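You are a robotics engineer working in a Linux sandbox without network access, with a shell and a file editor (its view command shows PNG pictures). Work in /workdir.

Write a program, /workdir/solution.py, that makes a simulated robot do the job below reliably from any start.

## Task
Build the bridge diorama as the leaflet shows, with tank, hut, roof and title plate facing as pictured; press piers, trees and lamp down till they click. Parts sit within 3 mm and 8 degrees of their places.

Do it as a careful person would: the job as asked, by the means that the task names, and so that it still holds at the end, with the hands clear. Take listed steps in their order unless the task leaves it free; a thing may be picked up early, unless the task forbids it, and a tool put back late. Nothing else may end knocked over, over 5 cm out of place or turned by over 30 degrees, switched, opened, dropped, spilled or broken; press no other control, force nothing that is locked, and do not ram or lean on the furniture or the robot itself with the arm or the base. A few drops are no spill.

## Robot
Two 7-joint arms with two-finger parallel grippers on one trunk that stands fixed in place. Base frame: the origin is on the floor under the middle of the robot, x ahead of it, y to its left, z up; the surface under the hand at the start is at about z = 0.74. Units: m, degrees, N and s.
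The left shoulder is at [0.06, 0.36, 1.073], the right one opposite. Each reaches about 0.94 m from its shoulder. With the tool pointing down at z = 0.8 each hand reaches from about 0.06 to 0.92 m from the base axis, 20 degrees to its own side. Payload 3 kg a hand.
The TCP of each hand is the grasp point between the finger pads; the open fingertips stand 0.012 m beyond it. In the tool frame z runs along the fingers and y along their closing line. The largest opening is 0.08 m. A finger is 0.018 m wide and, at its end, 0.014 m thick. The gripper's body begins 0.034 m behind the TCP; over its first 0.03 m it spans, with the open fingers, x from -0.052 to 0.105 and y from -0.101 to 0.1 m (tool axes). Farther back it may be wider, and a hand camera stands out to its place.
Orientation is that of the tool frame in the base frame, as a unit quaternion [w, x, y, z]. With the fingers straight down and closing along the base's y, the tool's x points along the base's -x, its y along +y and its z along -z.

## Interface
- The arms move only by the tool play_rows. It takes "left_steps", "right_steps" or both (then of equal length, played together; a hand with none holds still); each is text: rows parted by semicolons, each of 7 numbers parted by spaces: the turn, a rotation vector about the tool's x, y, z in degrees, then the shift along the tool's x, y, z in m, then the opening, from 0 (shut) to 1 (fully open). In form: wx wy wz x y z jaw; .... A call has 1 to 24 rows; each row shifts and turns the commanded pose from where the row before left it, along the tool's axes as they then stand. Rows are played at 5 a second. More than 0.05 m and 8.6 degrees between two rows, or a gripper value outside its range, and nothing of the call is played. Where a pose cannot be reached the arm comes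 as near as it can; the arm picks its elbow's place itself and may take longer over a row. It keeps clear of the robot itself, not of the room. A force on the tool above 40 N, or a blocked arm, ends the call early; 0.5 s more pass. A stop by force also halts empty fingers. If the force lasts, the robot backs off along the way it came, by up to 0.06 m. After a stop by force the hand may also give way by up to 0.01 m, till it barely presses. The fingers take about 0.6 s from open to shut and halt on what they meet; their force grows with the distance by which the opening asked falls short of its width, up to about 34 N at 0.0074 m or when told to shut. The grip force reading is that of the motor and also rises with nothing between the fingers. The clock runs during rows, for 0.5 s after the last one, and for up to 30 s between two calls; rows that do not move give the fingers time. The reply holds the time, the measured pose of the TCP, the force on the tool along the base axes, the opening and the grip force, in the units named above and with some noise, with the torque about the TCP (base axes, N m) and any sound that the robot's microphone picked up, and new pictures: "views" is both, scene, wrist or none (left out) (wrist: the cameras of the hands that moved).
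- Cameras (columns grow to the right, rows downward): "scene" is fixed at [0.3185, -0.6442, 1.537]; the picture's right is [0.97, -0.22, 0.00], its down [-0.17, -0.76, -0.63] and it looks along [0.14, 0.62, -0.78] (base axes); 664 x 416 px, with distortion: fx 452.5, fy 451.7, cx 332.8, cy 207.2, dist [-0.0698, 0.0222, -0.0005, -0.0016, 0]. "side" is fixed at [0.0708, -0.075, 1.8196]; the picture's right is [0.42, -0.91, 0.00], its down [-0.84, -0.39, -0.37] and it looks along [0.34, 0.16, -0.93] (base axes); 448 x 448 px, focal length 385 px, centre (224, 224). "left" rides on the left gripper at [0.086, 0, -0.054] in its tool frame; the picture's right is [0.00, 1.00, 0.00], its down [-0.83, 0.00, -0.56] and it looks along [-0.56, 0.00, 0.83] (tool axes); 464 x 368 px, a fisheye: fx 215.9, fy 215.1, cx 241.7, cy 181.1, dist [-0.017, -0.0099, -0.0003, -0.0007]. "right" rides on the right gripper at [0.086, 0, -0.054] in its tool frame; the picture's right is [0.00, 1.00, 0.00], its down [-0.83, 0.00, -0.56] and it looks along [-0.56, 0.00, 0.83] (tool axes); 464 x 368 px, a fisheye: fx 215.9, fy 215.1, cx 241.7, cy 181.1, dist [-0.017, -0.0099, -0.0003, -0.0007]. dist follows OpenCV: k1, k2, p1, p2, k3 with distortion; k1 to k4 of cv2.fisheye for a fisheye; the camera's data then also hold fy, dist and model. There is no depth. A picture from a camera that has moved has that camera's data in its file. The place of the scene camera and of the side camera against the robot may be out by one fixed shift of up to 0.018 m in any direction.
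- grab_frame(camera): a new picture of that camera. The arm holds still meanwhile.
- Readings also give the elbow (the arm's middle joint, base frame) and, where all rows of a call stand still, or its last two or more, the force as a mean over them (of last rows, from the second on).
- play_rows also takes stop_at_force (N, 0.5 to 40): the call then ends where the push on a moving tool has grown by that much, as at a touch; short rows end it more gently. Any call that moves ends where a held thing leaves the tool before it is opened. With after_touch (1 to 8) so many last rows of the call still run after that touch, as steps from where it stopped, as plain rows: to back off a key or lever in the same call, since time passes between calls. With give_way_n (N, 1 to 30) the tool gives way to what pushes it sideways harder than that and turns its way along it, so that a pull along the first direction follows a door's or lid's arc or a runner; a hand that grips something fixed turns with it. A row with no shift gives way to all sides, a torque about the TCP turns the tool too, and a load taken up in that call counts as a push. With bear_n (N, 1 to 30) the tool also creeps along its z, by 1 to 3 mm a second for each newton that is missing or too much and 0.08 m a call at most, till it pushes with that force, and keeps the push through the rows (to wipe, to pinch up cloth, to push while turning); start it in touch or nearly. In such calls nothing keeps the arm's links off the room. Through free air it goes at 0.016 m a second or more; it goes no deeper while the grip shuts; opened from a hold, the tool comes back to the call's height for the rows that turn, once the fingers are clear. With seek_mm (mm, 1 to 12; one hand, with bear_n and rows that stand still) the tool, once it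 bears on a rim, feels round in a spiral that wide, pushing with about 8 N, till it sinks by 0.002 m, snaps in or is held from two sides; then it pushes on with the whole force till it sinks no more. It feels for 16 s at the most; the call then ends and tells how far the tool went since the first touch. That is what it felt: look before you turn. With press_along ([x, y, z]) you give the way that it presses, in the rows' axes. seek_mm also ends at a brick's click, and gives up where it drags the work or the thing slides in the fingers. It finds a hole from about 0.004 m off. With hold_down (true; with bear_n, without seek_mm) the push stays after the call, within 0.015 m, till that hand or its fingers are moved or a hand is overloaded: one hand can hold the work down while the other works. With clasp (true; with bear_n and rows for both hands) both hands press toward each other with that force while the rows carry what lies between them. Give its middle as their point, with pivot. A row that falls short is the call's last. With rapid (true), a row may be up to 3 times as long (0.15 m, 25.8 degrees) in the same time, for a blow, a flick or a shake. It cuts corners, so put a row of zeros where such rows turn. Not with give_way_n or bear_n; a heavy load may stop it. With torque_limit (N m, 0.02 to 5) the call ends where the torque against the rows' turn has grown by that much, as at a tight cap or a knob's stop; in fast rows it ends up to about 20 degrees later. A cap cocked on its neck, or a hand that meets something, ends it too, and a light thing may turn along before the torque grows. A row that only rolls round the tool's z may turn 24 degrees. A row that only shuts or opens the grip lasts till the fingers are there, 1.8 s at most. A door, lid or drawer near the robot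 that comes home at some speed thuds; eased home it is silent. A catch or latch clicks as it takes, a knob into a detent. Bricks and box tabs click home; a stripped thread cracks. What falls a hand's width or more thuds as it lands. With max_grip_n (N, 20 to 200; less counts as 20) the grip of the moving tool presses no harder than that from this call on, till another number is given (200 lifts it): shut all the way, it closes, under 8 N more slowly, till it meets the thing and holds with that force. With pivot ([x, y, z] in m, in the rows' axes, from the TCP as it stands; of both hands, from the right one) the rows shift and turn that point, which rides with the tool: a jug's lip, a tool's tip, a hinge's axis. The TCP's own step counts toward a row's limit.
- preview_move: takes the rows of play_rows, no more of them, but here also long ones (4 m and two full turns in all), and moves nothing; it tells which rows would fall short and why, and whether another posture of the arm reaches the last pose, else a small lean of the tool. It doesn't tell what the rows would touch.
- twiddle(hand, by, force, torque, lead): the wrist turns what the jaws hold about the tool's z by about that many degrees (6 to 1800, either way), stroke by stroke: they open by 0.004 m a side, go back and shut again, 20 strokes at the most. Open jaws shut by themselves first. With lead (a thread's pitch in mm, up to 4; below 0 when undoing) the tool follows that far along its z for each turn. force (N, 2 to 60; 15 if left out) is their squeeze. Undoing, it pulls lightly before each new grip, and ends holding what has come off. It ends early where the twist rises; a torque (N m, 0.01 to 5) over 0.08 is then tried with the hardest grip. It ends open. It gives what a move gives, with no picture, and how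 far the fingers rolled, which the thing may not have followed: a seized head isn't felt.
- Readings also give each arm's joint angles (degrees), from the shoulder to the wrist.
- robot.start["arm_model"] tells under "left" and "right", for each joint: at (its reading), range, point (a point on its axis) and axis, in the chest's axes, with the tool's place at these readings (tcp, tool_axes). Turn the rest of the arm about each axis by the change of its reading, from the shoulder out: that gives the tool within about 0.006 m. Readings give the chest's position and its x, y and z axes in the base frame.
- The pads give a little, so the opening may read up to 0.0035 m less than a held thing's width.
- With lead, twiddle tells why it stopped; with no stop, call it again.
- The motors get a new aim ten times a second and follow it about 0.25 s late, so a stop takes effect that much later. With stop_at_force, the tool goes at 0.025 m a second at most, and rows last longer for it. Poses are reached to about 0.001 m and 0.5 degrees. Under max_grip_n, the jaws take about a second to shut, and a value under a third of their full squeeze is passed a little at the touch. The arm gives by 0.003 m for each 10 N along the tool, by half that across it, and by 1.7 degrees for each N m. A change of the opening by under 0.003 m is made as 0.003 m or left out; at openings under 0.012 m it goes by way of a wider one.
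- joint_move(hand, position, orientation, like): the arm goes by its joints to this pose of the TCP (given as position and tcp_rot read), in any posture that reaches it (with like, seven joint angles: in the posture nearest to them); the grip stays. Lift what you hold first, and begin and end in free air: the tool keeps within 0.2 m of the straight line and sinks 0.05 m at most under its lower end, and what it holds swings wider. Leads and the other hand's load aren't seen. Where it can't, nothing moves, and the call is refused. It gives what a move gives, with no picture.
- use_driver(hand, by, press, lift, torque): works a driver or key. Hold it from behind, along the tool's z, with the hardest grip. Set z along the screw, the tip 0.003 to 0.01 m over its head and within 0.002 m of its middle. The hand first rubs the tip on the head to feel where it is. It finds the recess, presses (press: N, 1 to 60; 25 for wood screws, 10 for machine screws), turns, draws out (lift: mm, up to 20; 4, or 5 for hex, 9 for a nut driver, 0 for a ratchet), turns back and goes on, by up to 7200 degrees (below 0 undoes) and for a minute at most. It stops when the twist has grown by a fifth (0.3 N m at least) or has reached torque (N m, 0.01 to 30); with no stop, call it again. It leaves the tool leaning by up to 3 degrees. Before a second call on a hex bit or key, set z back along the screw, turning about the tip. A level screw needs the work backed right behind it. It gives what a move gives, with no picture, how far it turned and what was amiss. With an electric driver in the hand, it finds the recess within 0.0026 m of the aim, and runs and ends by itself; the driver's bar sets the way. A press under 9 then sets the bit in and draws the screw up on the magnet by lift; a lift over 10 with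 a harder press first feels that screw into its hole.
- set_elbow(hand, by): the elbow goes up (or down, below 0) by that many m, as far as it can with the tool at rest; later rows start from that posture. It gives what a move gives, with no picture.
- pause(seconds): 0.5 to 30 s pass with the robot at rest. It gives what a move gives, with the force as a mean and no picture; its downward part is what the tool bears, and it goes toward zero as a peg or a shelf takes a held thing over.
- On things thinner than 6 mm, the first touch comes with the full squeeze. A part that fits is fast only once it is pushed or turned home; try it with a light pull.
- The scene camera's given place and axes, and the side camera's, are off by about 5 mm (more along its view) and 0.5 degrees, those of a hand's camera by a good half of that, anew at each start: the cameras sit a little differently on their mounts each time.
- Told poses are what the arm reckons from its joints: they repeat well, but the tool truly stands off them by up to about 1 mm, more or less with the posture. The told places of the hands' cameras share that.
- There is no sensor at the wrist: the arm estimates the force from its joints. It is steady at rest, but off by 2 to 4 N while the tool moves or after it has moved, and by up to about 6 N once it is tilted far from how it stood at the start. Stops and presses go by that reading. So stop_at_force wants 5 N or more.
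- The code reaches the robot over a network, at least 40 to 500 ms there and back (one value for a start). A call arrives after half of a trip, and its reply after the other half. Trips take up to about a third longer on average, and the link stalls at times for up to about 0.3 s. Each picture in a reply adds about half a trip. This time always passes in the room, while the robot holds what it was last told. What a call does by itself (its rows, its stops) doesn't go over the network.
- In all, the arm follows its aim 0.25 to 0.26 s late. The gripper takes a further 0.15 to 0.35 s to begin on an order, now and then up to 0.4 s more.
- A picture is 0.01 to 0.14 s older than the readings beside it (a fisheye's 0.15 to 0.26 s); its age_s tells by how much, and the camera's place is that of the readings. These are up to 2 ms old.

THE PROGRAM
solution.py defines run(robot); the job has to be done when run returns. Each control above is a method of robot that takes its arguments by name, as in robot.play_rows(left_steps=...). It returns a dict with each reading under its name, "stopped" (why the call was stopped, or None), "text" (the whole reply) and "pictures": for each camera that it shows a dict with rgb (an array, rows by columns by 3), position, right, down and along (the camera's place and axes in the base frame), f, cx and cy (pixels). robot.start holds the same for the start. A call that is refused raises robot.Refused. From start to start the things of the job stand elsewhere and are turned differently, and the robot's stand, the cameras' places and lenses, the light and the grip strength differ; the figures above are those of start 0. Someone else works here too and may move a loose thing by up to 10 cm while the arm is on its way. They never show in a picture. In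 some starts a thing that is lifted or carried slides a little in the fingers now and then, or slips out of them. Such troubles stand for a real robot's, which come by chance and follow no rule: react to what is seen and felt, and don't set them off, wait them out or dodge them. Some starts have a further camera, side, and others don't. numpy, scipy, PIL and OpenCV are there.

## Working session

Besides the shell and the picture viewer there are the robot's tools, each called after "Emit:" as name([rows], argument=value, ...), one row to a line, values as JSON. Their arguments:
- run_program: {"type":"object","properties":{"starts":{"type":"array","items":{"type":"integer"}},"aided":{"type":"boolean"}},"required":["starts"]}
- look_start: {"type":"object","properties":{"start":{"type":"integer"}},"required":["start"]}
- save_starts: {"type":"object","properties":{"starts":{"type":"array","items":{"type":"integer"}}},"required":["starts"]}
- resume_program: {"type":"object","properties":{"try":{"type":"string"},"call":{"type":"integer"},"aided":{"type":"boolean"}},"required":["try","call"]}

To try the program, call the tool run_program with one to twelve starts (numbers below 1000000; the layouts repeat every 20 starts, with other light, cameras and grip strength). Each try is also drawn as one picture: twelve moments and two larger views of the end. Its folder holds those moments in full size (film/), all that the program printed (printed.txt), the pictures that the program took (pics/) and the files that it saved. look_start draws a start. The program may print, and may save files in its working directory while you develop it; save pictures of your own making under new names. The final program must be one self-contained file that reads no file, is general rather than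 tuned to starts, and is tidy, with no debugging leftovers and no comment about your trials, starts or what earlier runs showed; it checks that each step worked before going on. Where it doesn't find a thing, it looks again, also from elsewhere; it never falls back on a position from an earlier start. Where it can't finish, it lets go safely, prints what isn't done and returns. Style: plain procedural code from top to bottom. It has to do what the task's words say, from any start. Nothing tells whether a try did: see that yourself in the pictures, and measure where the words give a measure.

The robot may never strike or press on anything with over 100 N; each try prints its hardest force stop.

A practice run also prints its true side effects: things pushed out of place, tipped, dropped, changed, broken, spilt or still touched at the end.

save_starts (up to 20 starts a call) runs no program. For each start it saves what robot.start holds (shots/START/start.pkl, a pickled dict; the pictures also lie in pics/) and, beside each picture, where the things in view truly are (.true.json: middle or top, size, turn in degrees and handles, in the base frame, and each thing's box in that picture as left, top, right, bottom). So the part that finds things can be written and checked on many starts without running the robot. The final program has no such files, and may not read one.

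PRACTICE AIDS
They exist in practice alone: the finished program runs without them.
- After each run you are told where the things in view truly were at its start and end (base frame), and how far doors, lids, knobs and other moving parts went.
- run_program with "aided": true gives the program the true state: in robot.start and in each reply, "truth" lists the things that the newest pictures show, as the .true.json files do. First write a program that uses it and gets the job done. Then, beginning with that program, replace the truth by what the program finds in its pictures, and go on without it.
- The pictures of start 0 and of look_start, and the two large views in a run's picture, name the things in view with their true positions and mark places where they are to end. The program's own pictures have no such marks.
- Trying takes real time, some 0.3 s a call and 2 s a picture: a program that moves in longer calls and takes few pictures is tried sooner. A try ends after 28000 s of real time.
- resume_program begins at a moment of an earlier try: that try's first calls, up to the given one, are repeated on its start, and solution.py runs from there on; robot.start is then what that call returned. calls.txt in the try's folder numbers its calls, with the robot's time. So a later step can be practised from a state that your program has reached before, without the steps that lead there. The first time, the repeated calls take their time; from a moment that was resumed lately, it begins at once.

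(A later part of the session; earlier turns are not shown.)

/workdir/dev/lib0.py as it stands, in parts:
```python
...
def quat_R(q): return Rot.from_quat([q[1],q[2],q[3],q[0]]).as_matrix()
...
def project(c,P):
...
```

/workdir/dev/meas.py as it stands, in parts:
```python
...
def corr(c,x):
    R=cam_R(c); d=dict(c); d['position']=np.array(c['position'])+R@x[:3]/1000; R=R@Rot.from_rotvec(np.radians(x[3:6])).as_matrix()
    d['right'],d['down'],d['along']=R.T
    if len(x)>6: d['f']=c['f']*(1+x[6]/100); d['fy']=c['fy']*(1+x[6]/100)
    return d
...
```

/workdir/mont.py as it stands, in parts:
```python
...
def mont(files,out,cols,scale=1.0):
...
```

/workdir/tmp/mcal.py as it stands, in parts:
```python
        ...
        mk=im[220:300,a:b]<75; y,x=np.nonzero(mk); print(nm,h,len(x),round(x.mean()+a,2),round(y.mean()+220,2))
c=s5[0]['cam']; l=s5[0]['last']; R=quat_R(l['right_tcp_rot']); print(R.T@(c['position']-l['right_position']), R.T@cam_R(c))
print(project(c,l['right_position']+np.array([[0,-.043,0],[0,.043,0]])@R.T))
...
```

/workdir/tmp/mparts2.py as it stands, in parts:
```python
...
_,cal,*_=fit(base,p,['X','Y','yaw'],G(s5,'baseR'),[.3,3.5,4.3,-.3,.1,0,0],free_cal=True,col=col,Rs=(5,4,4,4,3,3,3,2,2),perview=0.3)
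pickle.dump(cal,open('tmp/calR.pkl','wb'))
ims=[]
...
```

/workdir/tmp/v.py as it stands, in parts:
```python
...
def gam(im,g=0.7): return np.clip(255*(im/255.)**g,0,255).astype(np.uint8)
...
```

```bash
cd /workdir && cat tools_truth.py mont.py tmp/v.py && python3 tools_truth.py | head -120; cat shots/0/pics/000_left.true.json | head -c 1500
```

```text
import json,glob,pickle
for s in range(20):
    d=pickle.load(open(f'shots/{s}/start.pkl','rb'))
    print('== start',s,list(d['pictures']),d['left_position'],d['right_position'],d['chest position'], d['pictures']['scene']['position'], d['pictures']['scene']['rgb'].shape,d['pictures']['left']['rgb'].shape,d['pictures']['left']['f'])
    t=json.load(open(f'shots/{s}/pics/000_scene.true.json'))
    for x in t['things']:
        print('   ',x['name'].ljust(22),x['centre'],x['size'],x['yaw'],x['tilt'],x['foot_top_z'],{k:v for k,v in x.items() if k not in('name','centre','size','yaw','tilt','foot_top_z','box')} or '')
import sys,cv2,numpy as np
def mont(files,out,cols,scale=1.0):
    ims=[cv2.imread(f) if isinstance(f,str) else f for f in files]
    ims=[cv2.resize(i,None,fx=scale,fy=scale,interpolation=cv2.INTER_CUBIC if scale>1 else cv2.INTER_AREA) if scale!=1 else i for i in ims]
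    h=max(i.shape[0] for i in ims);w=max(i.shape[1] for i in ims)
    rows=(len(ims)+cols-1)//cols
    M=np.zeros((rows*h,cols*w,3),np.uint8)
    for k,i in enumerate(ims):
        M[k//cols*h:k//cols*h+i.shape[0],k%cols*w:k%cols*w+i.shape[1]]=i
    cv2.imwrite(out,M)
if __name__=='__main__':
    mont(sys.argv[4:],sys.argv[1],int(sys.argv[2]),float(sys.argv[3]))
import sys; sys.path.insert(0,'dev'); sys.path.insert(0,'.')
from lib0 import *
from mont import mont
def gam(im,g=0.7): return np.clip(255*(im/255.)**g,0,255).astype(np.uint8)
def pin(c,tgt,half,n=400):
    """virtual pinhole view centred on tgt, world z up"""
    p=np.array(c['position']); d=np.array(tgt)-p; L=np.linalg.norm(d); d/=L
    r=np.cross(d,[0,0,1.]) if abs(d[2])<0.97 else -np.array(c['right'])+d*(d@np.array(c['right'])); r=unit(r); u=np.cross(d,r)
    g=(np.arange(n)-n/2+.5)/(n/2)*half
    P=np.array(tgt)+g[None,:,None]*r+g[:,None,None]*u
    uv=project(c,P).astype(np.float32)
    return gam(cv2.remap(c['rgb'][...,::-1],uv[...,0],uv[...,1],cv2.INTER_LANCZOS4))
if __name__=='__main__':
    sh=pickle.load(open('runs/004_start0/shots.pkl','rb'))
    T=dict(pier=([0.346,0.399,0.75],.055),pier2=([0.31,0.524,0.75],.055),deck=([0.441,0.447,0.745],.085),truss=([0.524,0.446,0.757],.085),hut=([0.282,0.052,0.757],.035),lamp=([0.342,-0.098,0.748],.042),tree=([0.406,-0.165,0.753],.048),tank=([0.354,-0.264,0.757],.075),plate=([0.355,-0.346,0.749],.05))
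    def sel(tags):
        out=[]
        for i,s in enumerate(sh):
            if s['tag'] in tags:
                im=pin(s['cam'],*T[s['tag']]); cv2.putText(im,str(i),(3,15),0,.5,(0,255,255)); out.append(im)
        return out
    a=sel(['pier','pier2']); mont([a[i] for i in (0,1,3,6,7)]+sel(['deck'])[:3]+sel(['truss'])[:4],'tmp/a.png',4)
    mont(sel(['hut'])[:4]+sel(['lamp'])[:3]+sel(['tree'])[:2]+sel(['tank'])[:3]+sel(['plate'])[1:5],'tmp/b.png',4)
    mont([gam(sh[i]['cam']['rgb'][...,::-1]) for i in (0,3,6,7,12,14)],'tmp/c.png',3,1.4)
== start 0 ['scene', 'right', 'left', 'side'] [0.5689, 0.3276, 1.0582] [0.5623, -0.2255, 1.078] [0.0, -0.0, 1.0729] [ 0.3185 -0.6442  1.537 ] (416, 664, 3) (368, 464, 3) 215.9
    diorama base           [0.466, 0.149, 0.765] [0.324, 0.176, 0.051] -93.0 0 [0.74, 0.791] 
    bridge truss           [0.638, 0.405, 0.757] [0.15, 0.008, 0.034] -76.0 0 [0.74, 0.774] 
    bridge truss           [0.524, 0.446, 0.757] [0.15, 0.008, 0.034] -92.0 0 [0.74, 0.774] 
    bridge deck            [0.441, 0.447, 0.745] [0.15, 0.056, 0.011] -94.0 0 [0.74, 0.751] 
    guard hut              [0.282, 0.052, 0.757] [0.036, 0.036, 0.034] -152.0 0 [0.74, 0.774] 
    hut roof               [0.645, -0.266, 0.751] [0.042, 0.044, 0.023] -112.0 0 [0.74, 0.763] 
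    title plate            [0.355, -0.346, 0.749] [0.076, 0.014, 0.019] -151.0 0 [0.74, 0.759] 
    forest green model     [0.354, -0.264, 0.757] [0.134, 0.05, 0.033] 169.0 0 [0.74, 0.773] 
    bridge pier            [0.346, 0.399, 0.75] [0.02, 0.088, 0.026] -168.0 90 [0.74, 0.76] 
    model tree             [0.596, -0.17, 0.753] [0.027, 0.027, 0.079] 140.0 90 [0.74, 0.767] 
    bridge pier            [0.31, 0.524, 0.75] [0.02, 0.088, 0.026] 150.0 90 [0.74, 0.76] 
    model tree             [0.406, -0.165, 0.753] [0.027, 0.027, 0.079] -90.0 90 [0.74, 0.767] 
    model street lamp      [0.342, -0.098, 0.748] [0.02, 0.02, 0.067] 74.0 93 [0.735, 0.762] 
    diorama leaflet        [0.762, 0.089, 0.873] [0.42, 0.193, 0.265] -90.0 0 [0.74, 1.005] 
    blue retail carton     [0.856, -0.253, 0.815] [0.15, 0.058, 0.05] -92.0 0 [0.79, 0.84] 
    yellow flock jar       [0.836, 0.47, 0.776] [0.052, 0.052, 0.072] -74.0 0 [0.74, 0.812] 
== start 1 ['scene', 'right', 'left', 'side'] [0.5783, 0.117, 1.0196] [0.4804, -0.3073, 1.0667] [-0.0, 0.0001, 1.0732] [ 0.8798 -0.7317  1.5333] (416, 664, 3) (368, 464, 3) 215.9
    diorama base           [0.578, 0.083, 0.765] [0.324, 0.176, 0.051] 8.0 0 [0.74, 0.791] 
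    bridge truss           [0.672, 0.353, 0.757] [0.15, 0.008, 0.034] -71.0 0 [0.74, 0.774] 
    bridge truss           [0.793, 0.326, 0.757] [0.15, 0.008, 0.034] -76.0 0 [0.74, 0.774] 
    bridge deck            [0.596, 0.31, 0.745] [0.15, 0.056, 0.011] -93.0 0 [0.74, 0.751] 
    guard hut              [0.535, -0.438, 0.757] [0.036, 0.036, 0.034] 139.0 0 [0.74, 0.774] 
    hut roof               [0.488, -0.189, 0.751] [0.042, 0.044, 0.023] -168.0 0 [0.74, 0.763] 
    title plate            [0.518, -0.354, 0.749] [0.076, 0.014, 0.019] 80.0 0 [0.74, 0.759] 
    forest green model     [0.856, -0.367, 0.757] [0.134, 0.05, 0.033] -130.0 0 [0.74, 0.773] 
    bridge pier            [0.49, 0.4, 0.75] [0.02, 0.088, 0.026] 165.0 90 [0.74, 0.76] 
    model tree             [0.571, -0.106, 0.753] [0.027, 0.027, 0.079] -166.0 90 [0.74, 0.767] 
    bridge pier            [0.503, 0.253, 0.75] [0.02, 0.088, 0.026] -84.0 90 [0.74, 0.76] 
    model tree             [0.738, -0.247, 0.753] [0.027, 0.027, 0.079] 111.0 90 [0.74, 0.767] 
    model street lamp      [0.442, -0.362, 0.748] [0.02, 0.02, 0.067] 139.0 93 [0.735, 0.762] 
    diorama leaflet        [0.918, -0.014, 0.873] [0.42, 0.193, 0.265] -88.0 0 [0.74, 1.005] 
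== start 2 ['scene', 'right', 'left', 'side'] [0.5027, 0.2414, 1.0164] [0.5661, -0.2698, 1.0603] [-0.0002, 0.0, 1.0729] [ 0.1847 -0.6586  1.4561] (416, 664, 3) (368, 464, 3) 215.9
    diorama base           [0.561, 0.15, 0.765] [0.324, 0.176, 0.051] -90.0 0 [0.74, 0.791] 
    bridge truss           [0.648, 0.454, 0.757] [0.15, 0.008, 0.034] -90.0 0 [0.74, 0.774] 
    bridge truss           [0.736, 0.439, 0.757] [0.15, 0.008, 0.034] -96.0 0 [0.74, 0.774] 
    bridge deck            [0.525, 0.412, 0.745] [0.15, 0.056, 0.011] 172.0 0 [0.74, 0.751] 
    guard hut              [0.715, -0.164, 0.757] [0.036, 0.036, 0.034] 81.0 0 [0.74, 0.774] 
    hut roof               [0.73, -0.088, 0.751] [0.042, 0.044, 0.023] -73.0 0 [0.74, 0.763] 
    title plate            [0.545, -0.186, 0.749] [0.076, 0.014, 0.019] 106.0 0 [0.74, 0.759] 
    forest green model     [0.427, -0.341, 0.757] [0.134, 0.05, 0.033] -67.0 0 [0.74, 0.773] 
    bridge pier            [0.705, 0.204, 0.75] [0.02, 0.088, 0.026] -29.0 90 [0.74, 0.76] 
    model tree             [0.5, -0.076, 0.753] [0.027, 0.027, 0.079] 71.0 90 [0.74, 0.767] 
    bridge pier            [0.414, 0.277, 0.75] [0.02, 0.088, 0.026] 123.0 90 [0.74, 0.76] 
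    model tree             [0.41, -0.092, 0.753] [0.027, 0.027, 0.079] -14.0 90 [0.74, 0.767] 
    model street lamp      [0.763, -0.331, 0.748] [0.02, 0.02, 0.067] -55.0 93 [0.735, 0.762] 
    diorama leaflet        [0.885, 0.193, 0.873] [0.42, 0.193, 0.265] -83.0 0 [0.74, 1.005] 
== start 3 ['scene', 'right', 'left', 'side'] [0.58, 0.2523, 1.0682] [0.6207, -0.3158, 1.0108] [0.0001, 0.0002, 1.073] [ 0.3467 -1.1551  1.6993] (416, 664, 3) (368, 464, 3) 215.9
    diorama base           [0.388, 0.058, 0.765] [0.324, 0.176, 0.051] -87.0 0 [0.74, 0.791] 
    bridge truss           [0.487, 0.381, 0.757] [0.15, 0.008, 0.034] -79.0 0 [0.74, 0.774] 
    bridge truss           [0.639, 0.276, 0.757] [0.15, 0.008, 0.034] -52.0 0 [0.74, 0.774] 
    bridge deck            [0.404, 0.338, 0.745] [0.15, 0.056, 0.011] 91.0 0 [0.74, 0.751] 
    guard hut              [0.321, -0.178, 0.757] [0.036, 0.036, 0.034] 87.0 0 [0.74, 0.774] 
    hut roof               [0.613, -0.327, 0.751] [0.042, 0.044, 0.023] 159.0 0 [0.74, 0.763] 
    title plate            [0.241, -0.034, 0.749] [0.076, 0.014, 0.019] 64.0 0 [0.74, 0.759] 
    forest green model     [0.455, -0.502, 0.757] [0.134, 0.05, 0.033] -142.0 0 [0.74, 0.773] 
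    bridge pier            [0.298, 0.498, 0.75] [0.02, 0.088, 0.026] 26.0 90 [0.74, 0.76] 
    model tree             [0.372, -0.249, 0.753] [0.027, 0.027, 0.079] 9.0 90 [0.74, 0.767] 
    bridge pier            [0.276, 0.349, 0.75] [0.02, 0.088, 0.026] -128.0 90 [0.74, 0.76] 
    model tree             [0.347, -0.378, 0.753] [0.027, 0.027, 0.079] 38.0 90 [0.74, 0.767] 
    model street lamp      [0.241, -0.143, 0.748] [0.02, 0.02, 0.067] 119.0 93 [0.735, 0.762] 
    blue retail carton     [0.806, -0.353, 0.815] [0.15, 0.058, 0.05] -92.0 0 [0.79, 0.84] 
    blue retail carton     [0.806, -0.35, 0.765] [0.15, 0.058, 0.05] -88.0 0 [0.74, 0.79] 
    diorama leaflet        [0.673, -0.04, 0.873] [0.42, 0.193, 0.265] -92.0 0 [0.74, 1.005] 
== start 4 ['scene', 'right', 'left', 'side'] [0.6567, 0.2178, 0.9926] [0.5013, -0.2756, 1.0272] [0.0, 0.0, 1.0729] [ 0.6786 -0.7314  2.034 ] (416, 664, 3) (368, 464, 3) 215.9
    diorama base           [0.575, 0.097, 0.765] [0.324, 0.176, 0.051] 91.0 0 [0.74, 0.791] 
    bridge truss           [0.572, 0.384, 0.757] [0.15, 0.008, 0.034] -89.0 0 [0.74, 0.774] 
    bridge truss           [0.795, 0.322, 0.757] [0.15, 0.008, 0.034] -93.0 0 [0.74, 0.774] 
    bridge deck            [0.475, 0.48, 0.745] [0.15, 0.056, 0.011] 47.0 0 [0.74, 0.751] 
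    guard hut              [0.794, -0.274, 0.757] [0.036, 0.036, 0.034] -56.0 0 [0.74, 0.774] 
    hut roof               [0.72, -0.297, 0.751] [0.042, 0.044, 0.023] 0.0 0 [0.74, 0.763] 
    title plate            [0.454, -0.118, 0.749] [0.076, 0.014, 0.019] -41.0 0 [0.74, 0.759] 
    forest green model     [0.638, -0.316, 0.757] [0.134, 0.05, 0.033] 71.0 0 [0.74, 0.773] 
    bridge pier            [0.401, 0.258, 0.75] [0.02, 0.088, 0.026] -3.0 90 [0.74, 0.76] 
    model tree             [0.475, -0.458, 0.753] [0.027, 0.027, 0.079] 131.0 90 [0.74, 0.767] 
    bridge pier            [0.427, 0.084, 0.75] [0.02, 0.088, 0.026] 169.0 90 [0.74, 0.76] 
    model tree             [0.593, -0.135, 0.753] [0.027, 0.027, 0.079] 40.0 90 [0.74, 0.767] 
    model street lamp      [0.499, -0.225, 0.748] [0.02, 0.02, 0.067] 145.0 93 [0.735, 0.762] 
    diorama leaflet        [0.803, 0.018, 0.873] [0.42, 0.193, 0.265] -88.0 0 [0.74, 1.005] 
    yellow flock jar       [0.936, 0.37, 0.776] [0.052, 0.052, 0.072] -74.0 0 [0.74, 0.812] 
    brown flock jar        [0.948, 0.445, 0.776] [0.052, 0.052, 0.072] -88.0 0 [0.74, 0.812] 
== start 5 ['scene', 'right', 'left', 'side'] [0.4729, 0.2489, 1.0555] [0.4835, -0.2412, 1.0046] [-0.0, 0.0001, 1.0729] [ 0.7525 -0.5023  1.6719] (416, 664, 3) (368, 464, 3) 215.9
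    diorama base           [0.609, 0.101, 0.765] [0.324, 0.176, 0.051] -90.0 0 [0.74, 0.791] 
    bridge truss           [0.68, 0.36, 0.757] [0.15, 0.008, 0.034] -110.0 0 [0.74, 0.774] 
    bridge truss           [0.732, 0.421, 0.757] [0.15, 0.008, 0.034] -89.0 0 [0.74, 0.774] 
    bridge deck            [0.551, 0.422, 0.745] [0.15, 0.056, 0.011] -102.0 0 [0.74, 0.751] 
    guard hut              [0.914, -0.135, 0.757] [0.036, 0.036, 0.034] 94.0 0 [0.74, 0.774] 
    hut roof               [0.664, -0.117, 0.751] [0.042, 0.044, 0.023] 110.0 0 [0.74, 0.763] 
    title plate            [0.457, -0.072, 0.749] [0.076, 0.014, 0.019] 120.0 0 [0.74, 0.759] 
    forest green model     [0.501, -0.226, 0.757] [0.134, 0.05, 0.033] -167.0 0 [0.74, 0.773] 
    bridge pier            [0.541, 0.303, 0.75] [0.02, 0.088, 0.026] -92.0 90 [0.74, 0.76] 
    model tree             [0.49, -0.362, 0.753] [0.027, 0.027, 0.079] 48.0 90 [0.74, 0.767] 
    bridge pier            [0.447, 0.443, 0.75] [0.02, 0.088, 0.026] 129.0 90 [0.74, 0.76] 
    model tree             [0.675, -0.208, 0.753] [0.027, 0.027, 0.079] -31.0 90 [0.74, 0.767] 
    model street lamp      [0.789, -0.189, 0.748] [0.02, 0.02, 0.067] 127.0 93 [0.737, 0.76] 
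== start 6 ['scene', 'right', 'left', 'side'] [0.513, 0.3143, 1.0513] [0.5007, -0.1334, 1.0461] [0.0001, 0.0001, 1.0731] [ 0.7713 -0.3611  1.6394] (416, 664, 3) (368, 464, 3) 215.9
    diorama base           [0.377, 0.144, 0.765] [0.324, 0.176, 0.051] 91.0 0 [0.74, 0.791] 
    bridge truss           [0.492, 0.504, 0.757] [0.15, 0.008, 0.034] -80.0 0 [0.74, 0.774] 
    bridge truss           [0.541, 0.376, 0.757] [0.15, 0.008, 0.034] -87.0 0 [0.74, 0.774] 
    bridge deck            [0.621, 0.478, 0.745] [0.15, 0.056, 0.011] -92.0 0 [0.74, 0.751] 
    guard hut              [0.504, -0.321, 0.757] [0.036, 0.036, 0.034] -13.0 0 [0.74, 0.774] 
    hut roof               [0.439, -0.125, 0.751] [0.042, 0.044, 0.023] -80.0 0 [0.74, 0.763] 
    title plate            [0.374, -0.102, 0.749] [0.076, 0.014, 0.019] -77.0 0 [0.74, 0.759] 
    forest green model     [0.578, -0.223, 0.757] [0.134, 0.05, 0.033] -37.0 0 [0.74, 0.773] 
    bridge pier            [0.407, 0.402, 0.75] [0.02, 0.088, 0.026] 5.0 90 [0.74, 0.76] 
    model tree             [0.573, -0.097, 0.753] [0.027, 0.027, 0.079] -89.0 90 [0.74, 0.767] 
    bridge pier            [0.282, 0.52, 0.75] [0.02, 0.088, 0.026] 128.0 90 [0.74, 0.76] 
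    model tree             [0.349, -0.297, 0.753] [0.027, 0.027, 0.079] 92.0 90 [0.74, 0.767] 
    model street lamp      [0.354, -0.195, 0.748] [0.02, 0.02, 0.067] 156.0 93 [0.735, 0.762] 
    diorama leaflet        [0.724, 0.107, 0.873] [0.42, 0.193, 0.265] -89.0 0 [0.74, 1.005] 
    blue retail carton     [0.806, -0.253, 0.815] [0.15, 0.058, 0.05] -92.0 0 [0.79, 0.84] 
    yellow flock jar       [0.786, 0.47, 0.776] [0.052, 0.052, 0.072] -74.0 0 [0.74, 0.812] 
== start 7 ['scene', 'right', 'left', 'side'] [0.5906, 0.2834, 1.0394] [0.53, -0.1858, 1.0557] [-0.0001, 0.0002, 1.0731] [ 0.3808 -0.7078  1.5301] (416, 664, 3) (368, 464, 3) 215.9
    diorama base           [0.466, 0.115, 0.765] [0.324, 0.176, 0.051] -90.0 0 [0.74, 0.791] 
    bridge truss           [0.487, 0.458, 0.757] [0.15, 0.008, 0.034] -99.0 0 [0.74, 0.774] 
    bridge truss           [0.573, 0.393, 0.757] [0.15, 0.008, 0.034] -82.0 0 [0.74, 0.774] 
    bridge deck            [0.347, 0.503, 0.745] [0.15, 0.056, 0.011] -23.0 0 [0.74, 0.751] 
    guard hut              [0.365, -0.134, 0.757] [0.036, 0.036, 0.034] 16.0 0 [0.74, 0.774] 
    hut roof               [0.379, -0.249, 0.751] [0.042, 0.044, 0.023] 103.0 0 [0.74, 0.763] 
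    title plate            [0.37, -0.19, 0.749] [0.076, 0.014, 0.019] 5.0 0 [0.74, 0.759] 
{"time_s": 0.0, "things": [{"name": "diorama base", "centre": [0.466, 0.149, 0.765], "size": [0.324, 0.176, 0.051], "yaw": -93.0, "tilt": 0, "foot_top_z": [0.74, 0.791], "box": [38, -9, 236, 129]}, {"name": "bridge truss", "centre": [0.638, 0.405, 0.757], "size": [0.15, 0.008, 0.034], "yaw": -76.0, "tilt": 0, "foot_top_z": [0.74, 0.774], "box": [246, 127, 323, 155]}, {"name": "bridge truss", "centre": [0.524, 0.446, 0.757], "size": [0.15, 0.008, 0.034], "yaw": -92.0, "tilt": 0, "foot_top_z": [0.74, 0.774], "box": [269, 74, 351, 92]}, {"name": "bridge deck", "centre": [0.441, 0.447, 0.745], "size": [0.15, 0.056, 0.011], "yaw": -94.0, "tilt": 0, "foot_top_z": [0.74, 0.751], "box": [266, 13, 364, 64]}, {"name": "guard hut", "centre": [0.282, 0.052, 0.757], "size": [0.036, 0.036, 0.034], "yaw": -152.0, "tilt": 0, "foot_top_z": [0.74, 0.774], "box": [66, -30, 120, 14]}, {"name": "hut roof", "centre": [0.645, -0.266, 0.751], "size": [0.042, 0.044, 0.023], "yaw": -112.0, "tilt": 0, "foot_top_z": [0.74, 0.763], "box": [30, 146, 43, 165]}, {"name": "title plate", "centre": [0.355, -0.346, 0.749], "size": [0.076, 0.014, 0.019], "yaw": -151.0, "tilt": 0, "foot_top_z": [0.74, 0.759]}, {"name": "forest green model", "centre": [0.354, -0.264, 0.757], "size": [0.134, 0.05, 0.033], "yaw": 169.0, "tilt": 0, "foot_top_z": [0.74, 0.773], "box": [21, 76, 25, 85]}, {"name": "bridge pier", "centre": [0.346, 0.399, 0.75], "size": [0.02, 0.088, 0.026], "yaw": -168.0, "tilt": 90, "foot_top_z": [0.74,Traceback (most recent call last):
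  File "/workdir/tools_truth.py", line 4, in <module>
    print('== start',s,list(d['pictures']),d['left_position'],d['right_position'],d['chest position'], d['pictures']['scene']['position'], d['pictures']['scene']['rgb'].shape,d['pictures']['left']['rgb'].shape,d['pictures']['left']['f'])
    ~~~~~^^^^^^^^^^^^^^^^^^^^^^^^^^^^^^^^^^^^^^^^^^^^^^^^^^^^^^^^^^^^^^^^^^^^^^^^^^^^^^^^^^^^^^^^^^^^^^^^^^^^^^^^^^^^^^^^^^^^^^^^^^^^^^^^^^^^^^^^^^^^^^^^^^^^^^^^^^^^^^^^^^^^^^^^^^^^^^^^^^^^^^^^^^^^^^^^^^^^^^^^^^^^^^^^^^^^^^^^^^^^^^^^^^^^
BrokenPipeError: [Errno 32] Broken pipe
```

View /workdir/start0/pics/000_scene.png

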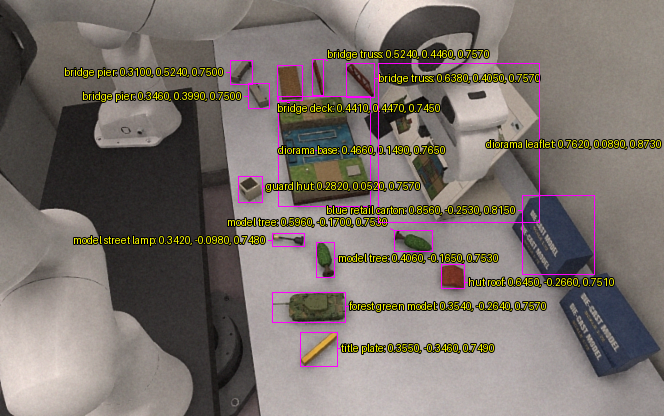

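```bash
cd /workdir && export OMP_NUM_THREADS=1 OPENBLAS_NUM_THREADS=1 && cat tmp/mparts.py && python3 - <<'E'
import sys; sys.path.insert(0,'dev'); sys.path.insert(0,'.'); sys.path.insert(0,'tmp')
from lib0 import *
from v import *
sh=pickle.load(open('runs/005_start0/shots.pkl','rb'))
print([(i,s['tag']) for i,s in enumerate(sh)])
f=[gam(s['cam']['rgb'][...,::-1]) for s in sh if s['tag']=='fing']
g=[gam(s['cam']['rgb'][...,::-1]) for s in sh if s['tag']=='grip']
mont([f[0],f[2]]+g[:4],'tmp/a.png',3,1.3)
E
```

```text
import sys; sys.path.insert(0,'dev')
from meas import *
sh=pickle.load(open('runs/004_start0/shots.pkl','rb'))
_,calL=pickle.load(open('tmp/base1.pkl','rb'))
def G(tag,idx=None): 
    c=[s['cam'] for s in sh if s['tag']==tag]; return [c[i] for i in idx] if idx else c
ims=[]
def go(fn,p,cams,cal,half,show,pose=None,free_cal=False,col=None,zc=10,fixed=()):
    p,cal,cs,m,T=fit(fn,p,['X','Y','yaw'],cams,cal,Rs=(9,7,5,4),pose=pose,quiet=True,free_cal=free_cal,col=col)
    p,cal,cs,m,T=fit(fn,p,[k for k in p if k not in fixed],cams,cal,perview=0.4,Rs=(3,3,2,2,2,1.5,1.5),pose=pose,free_cal=free_cal,col=col)
    for i in show: ims.append(overlay(cs[i],m,T,[p['X']/1000,p['Y']/1000,0.74+zc/1000],half,col,n=450))
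    return cal
def pier(p):
    s=[box(-p['w'],p['w'],-p['l'],p['l'],0,p['h'])]
    for g in(-1,1):
        s+=[[(x,g*y,z) for x in(-p['w'],p['w']) for y,z in [(p['a'],5),(p['b'],5),(p['b'],p['c']),(p['a'],p['c']),((p['a']+p['b'])/2,p['t'])]]]
        s+=[[(x,g*y,z) for x in(-p['w'],p['w']) for y,z in [(p['d'],5),(p['l'],5),(p['l'],p['t']),(p['d'],p['c'])]]]
    return s
lie=lambda p:T_(np.array([p['X'],p['Y'],p['Z']])/1000,rz(p['yaw'])@ry(90))@T_([-0.01,0,-0.013],np.eye(3))
go(pier,dict(X=347,Y=399,Z=740,yaw=12,w=10,l=44,h=20,a=28.5,b=31.5,c=24,t=26,d=40.5),G('pier',[0,1,3]),calL,0.05,[0,2],lie)
def deck(p): return [box(-p['l'],p['l'],-p['w'],p['w'],0,p['h'])]+[box(-p['l'],p['l'],g*p['k'],g*p['w'],1,p['t']) for g in(-1,1)]
go(deck,dict(X=442,Y=447,Z=740,yaw=-94,l=75,w=28,h=8,k=26,t=11),G('deck'),calL,0.085,[1,2])
def bar(a,b,w,t):
    a=np.array(a,float);b=np.array(b,float);d=unit(b-a);n=np.array([-d[1],d[0]])*w
    return [(q[0],y,q[1]) for q in(a+n,a-n,b+n,b-n) for y in(-t,t)]
def truss(p):
    s=[box(-p['l'],p['l'],-p['w'],p['w'],0,p['h']),box(-p['u'],p['u'],-p['v'],p['v'],p['k'],p['t'])]
    for g in(-1,1):
        s+=[bar((g*p['e'],5),(g*p['f'],31),p['b'],p['c']),bar((g*p['g'],31),(g*p['m'],5),p['b'],p['c']),bar((g*p['n'],5),(g*p['o'],31),p['b'],p['c'])]
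    return s
go(truss,dict(X=525,Y=446,Z=740,yaw=-92,l=75,w=4,h=7,u=54,v=3,k=29,t=34,e=72,f=52,g=51,m=22,n=21,o=0,b=1.5,c=2),G('truss'),calL,0.085,[1,3],zc=17)
mont(ims,'tmp/b.png',3)
[(0, 'roof'), (1, 'roof'), (2, 'roof'), (3, 'roof'), (4, 'tank'), (5, 'plate'), (6, 'plate'), (7, 'hut'), (8, 'hut'), (9, 'tree2'), (10, 'tree2'), (11, 'tree2'), (12, 'tree2'), (13, 'lamp'), (14, 'lamp'), (15, 'baseR'), (16, 'baseR'), (17, 'baseR'), (18, 'baseR'), (19, 'fing'), (20, 'fing'), (21, 'fing'), (22, 'fing'), (23, 'grip'), (24, 'grip'), (25, 'grip')]
```

View /workdir/tmp/a.png

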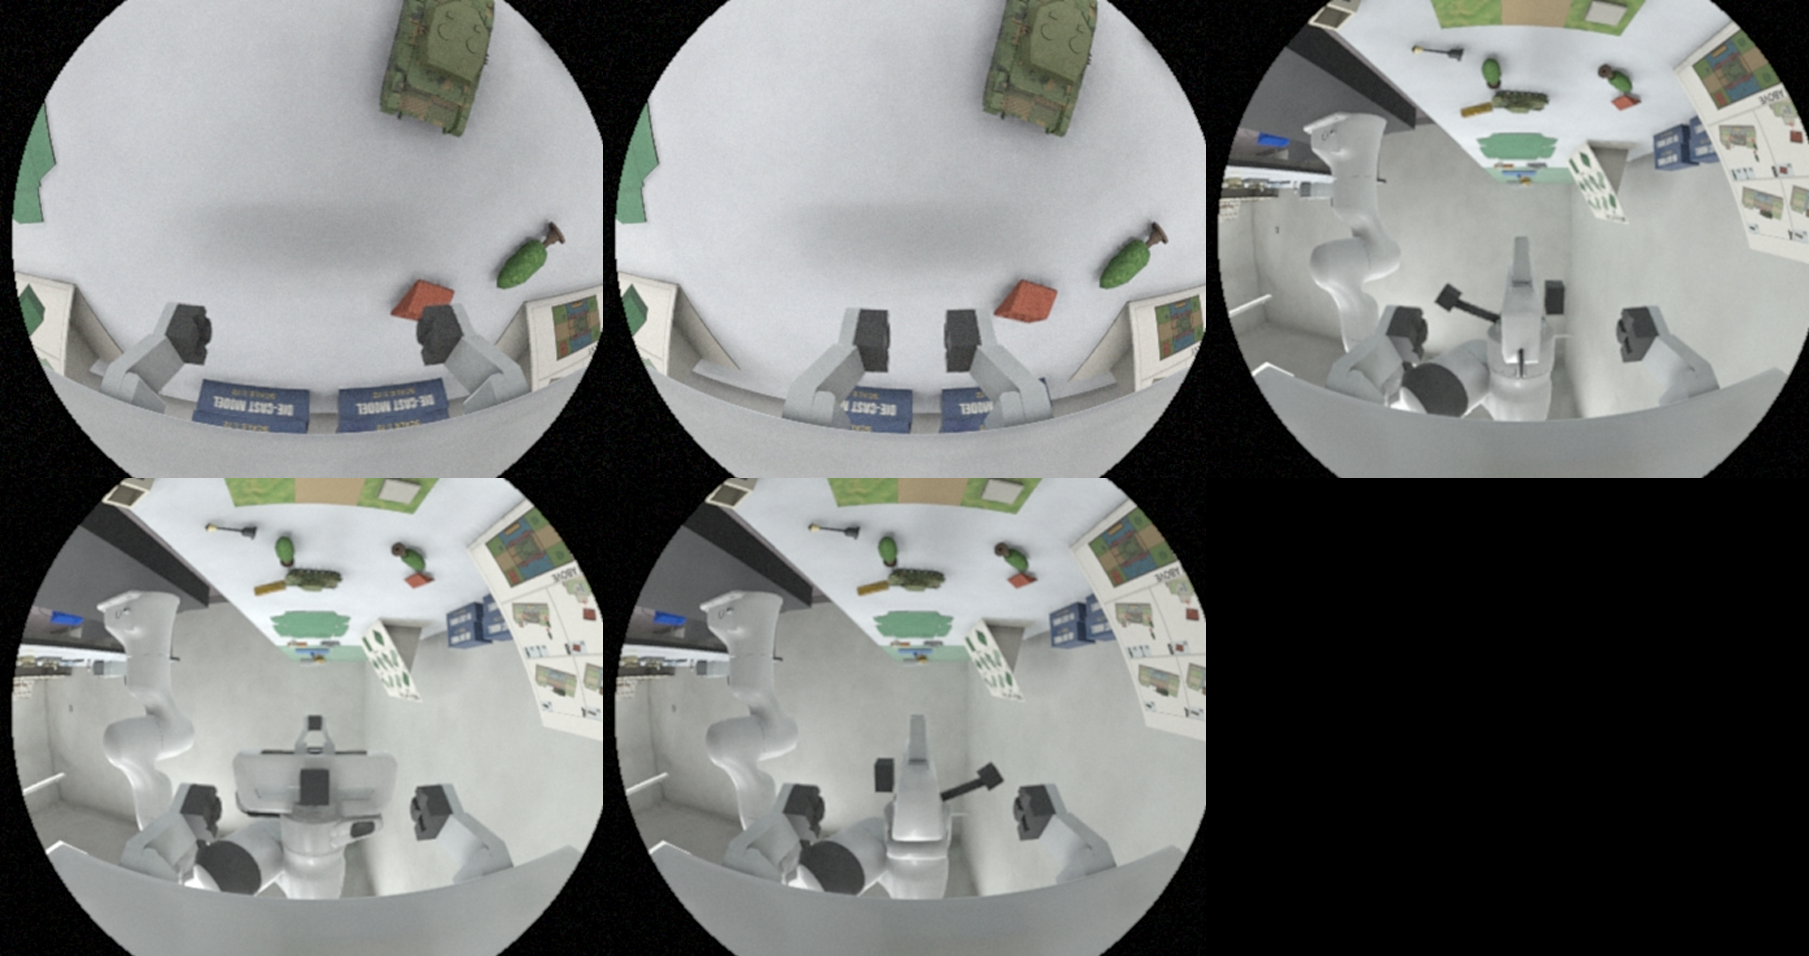

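```bash
cd /workdir && export OMP_NUM_THREADS=1 OPENBLAS_NUM_THREADS=1 && python3 - <<'E'
import sys; sys.path.insert(0,'dev'); sys.path.insert(0,'.'); sys.path.insert(0,'tmp')
from lib0 import *
from v import *
from meas import corr
sh=pickle.load(open('runs/005_start0/shots.pkl','rb'))
calR=pickle.load(open('tmp/calR.pkl','rb')); _,calL=pickle.load(open('tmp/base1.pkl','rb'))
ims=[]
for i in (19,21):
    im=sh[i]['cam']['rgb'][215:345,70:410,::-1]; ims.append(cv2.resize(gam(im,0.6),None,fx=4,fy=4,interpolation=cv2.INTER_CUBIC))
row=[]
for i in (23,24):
    s=sh[i]; c=corr(s['cam'],calL); p=np.array(s['last']['right_position']); R=quat_R(s['last']['right_tcp_rot'])
    g=np.linspace(-.115,.115,680); zz=np.linspace(.03,-.20,680)
    ax=R[:,0] if i==23 else R[:,1]
    P=p+g[None,:,None]*ax+zz[:,None,None]*R[:,2]
    uv=project(c,P).astype(np.float32); im=gam(cv2.remap(c['rgb'][...,::-1],uv[...,0],uv[...,1],cv2.INTER_LANCZOS4),1.3).copy()
    for k in range(-100,101,20):
        x=int((k+115)/230*679); cv2.line(im,(x,0),(x,8),(0,0,255)); cv2.putText(im,str(k),(x-10,20),0,.35,(0,0,255))
    for k in range(20,-200,-20):
        y=int((30-k)/230*679); cv2.line(im,(0,y),(8,y),(0,0,255)); cv2.putText(im,str(k),(10,y+4),0,.35,(0,0,255))
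    row.append(im); print(np.round(R.T@(c['position']-p),3))
cv2.imwrite('tmp/a.png',np.vstack(ims+[np.hstack(row)]))
E
```

```text
[0.    0.331 0.052]
[-0.331 -0.001  0.051]
```

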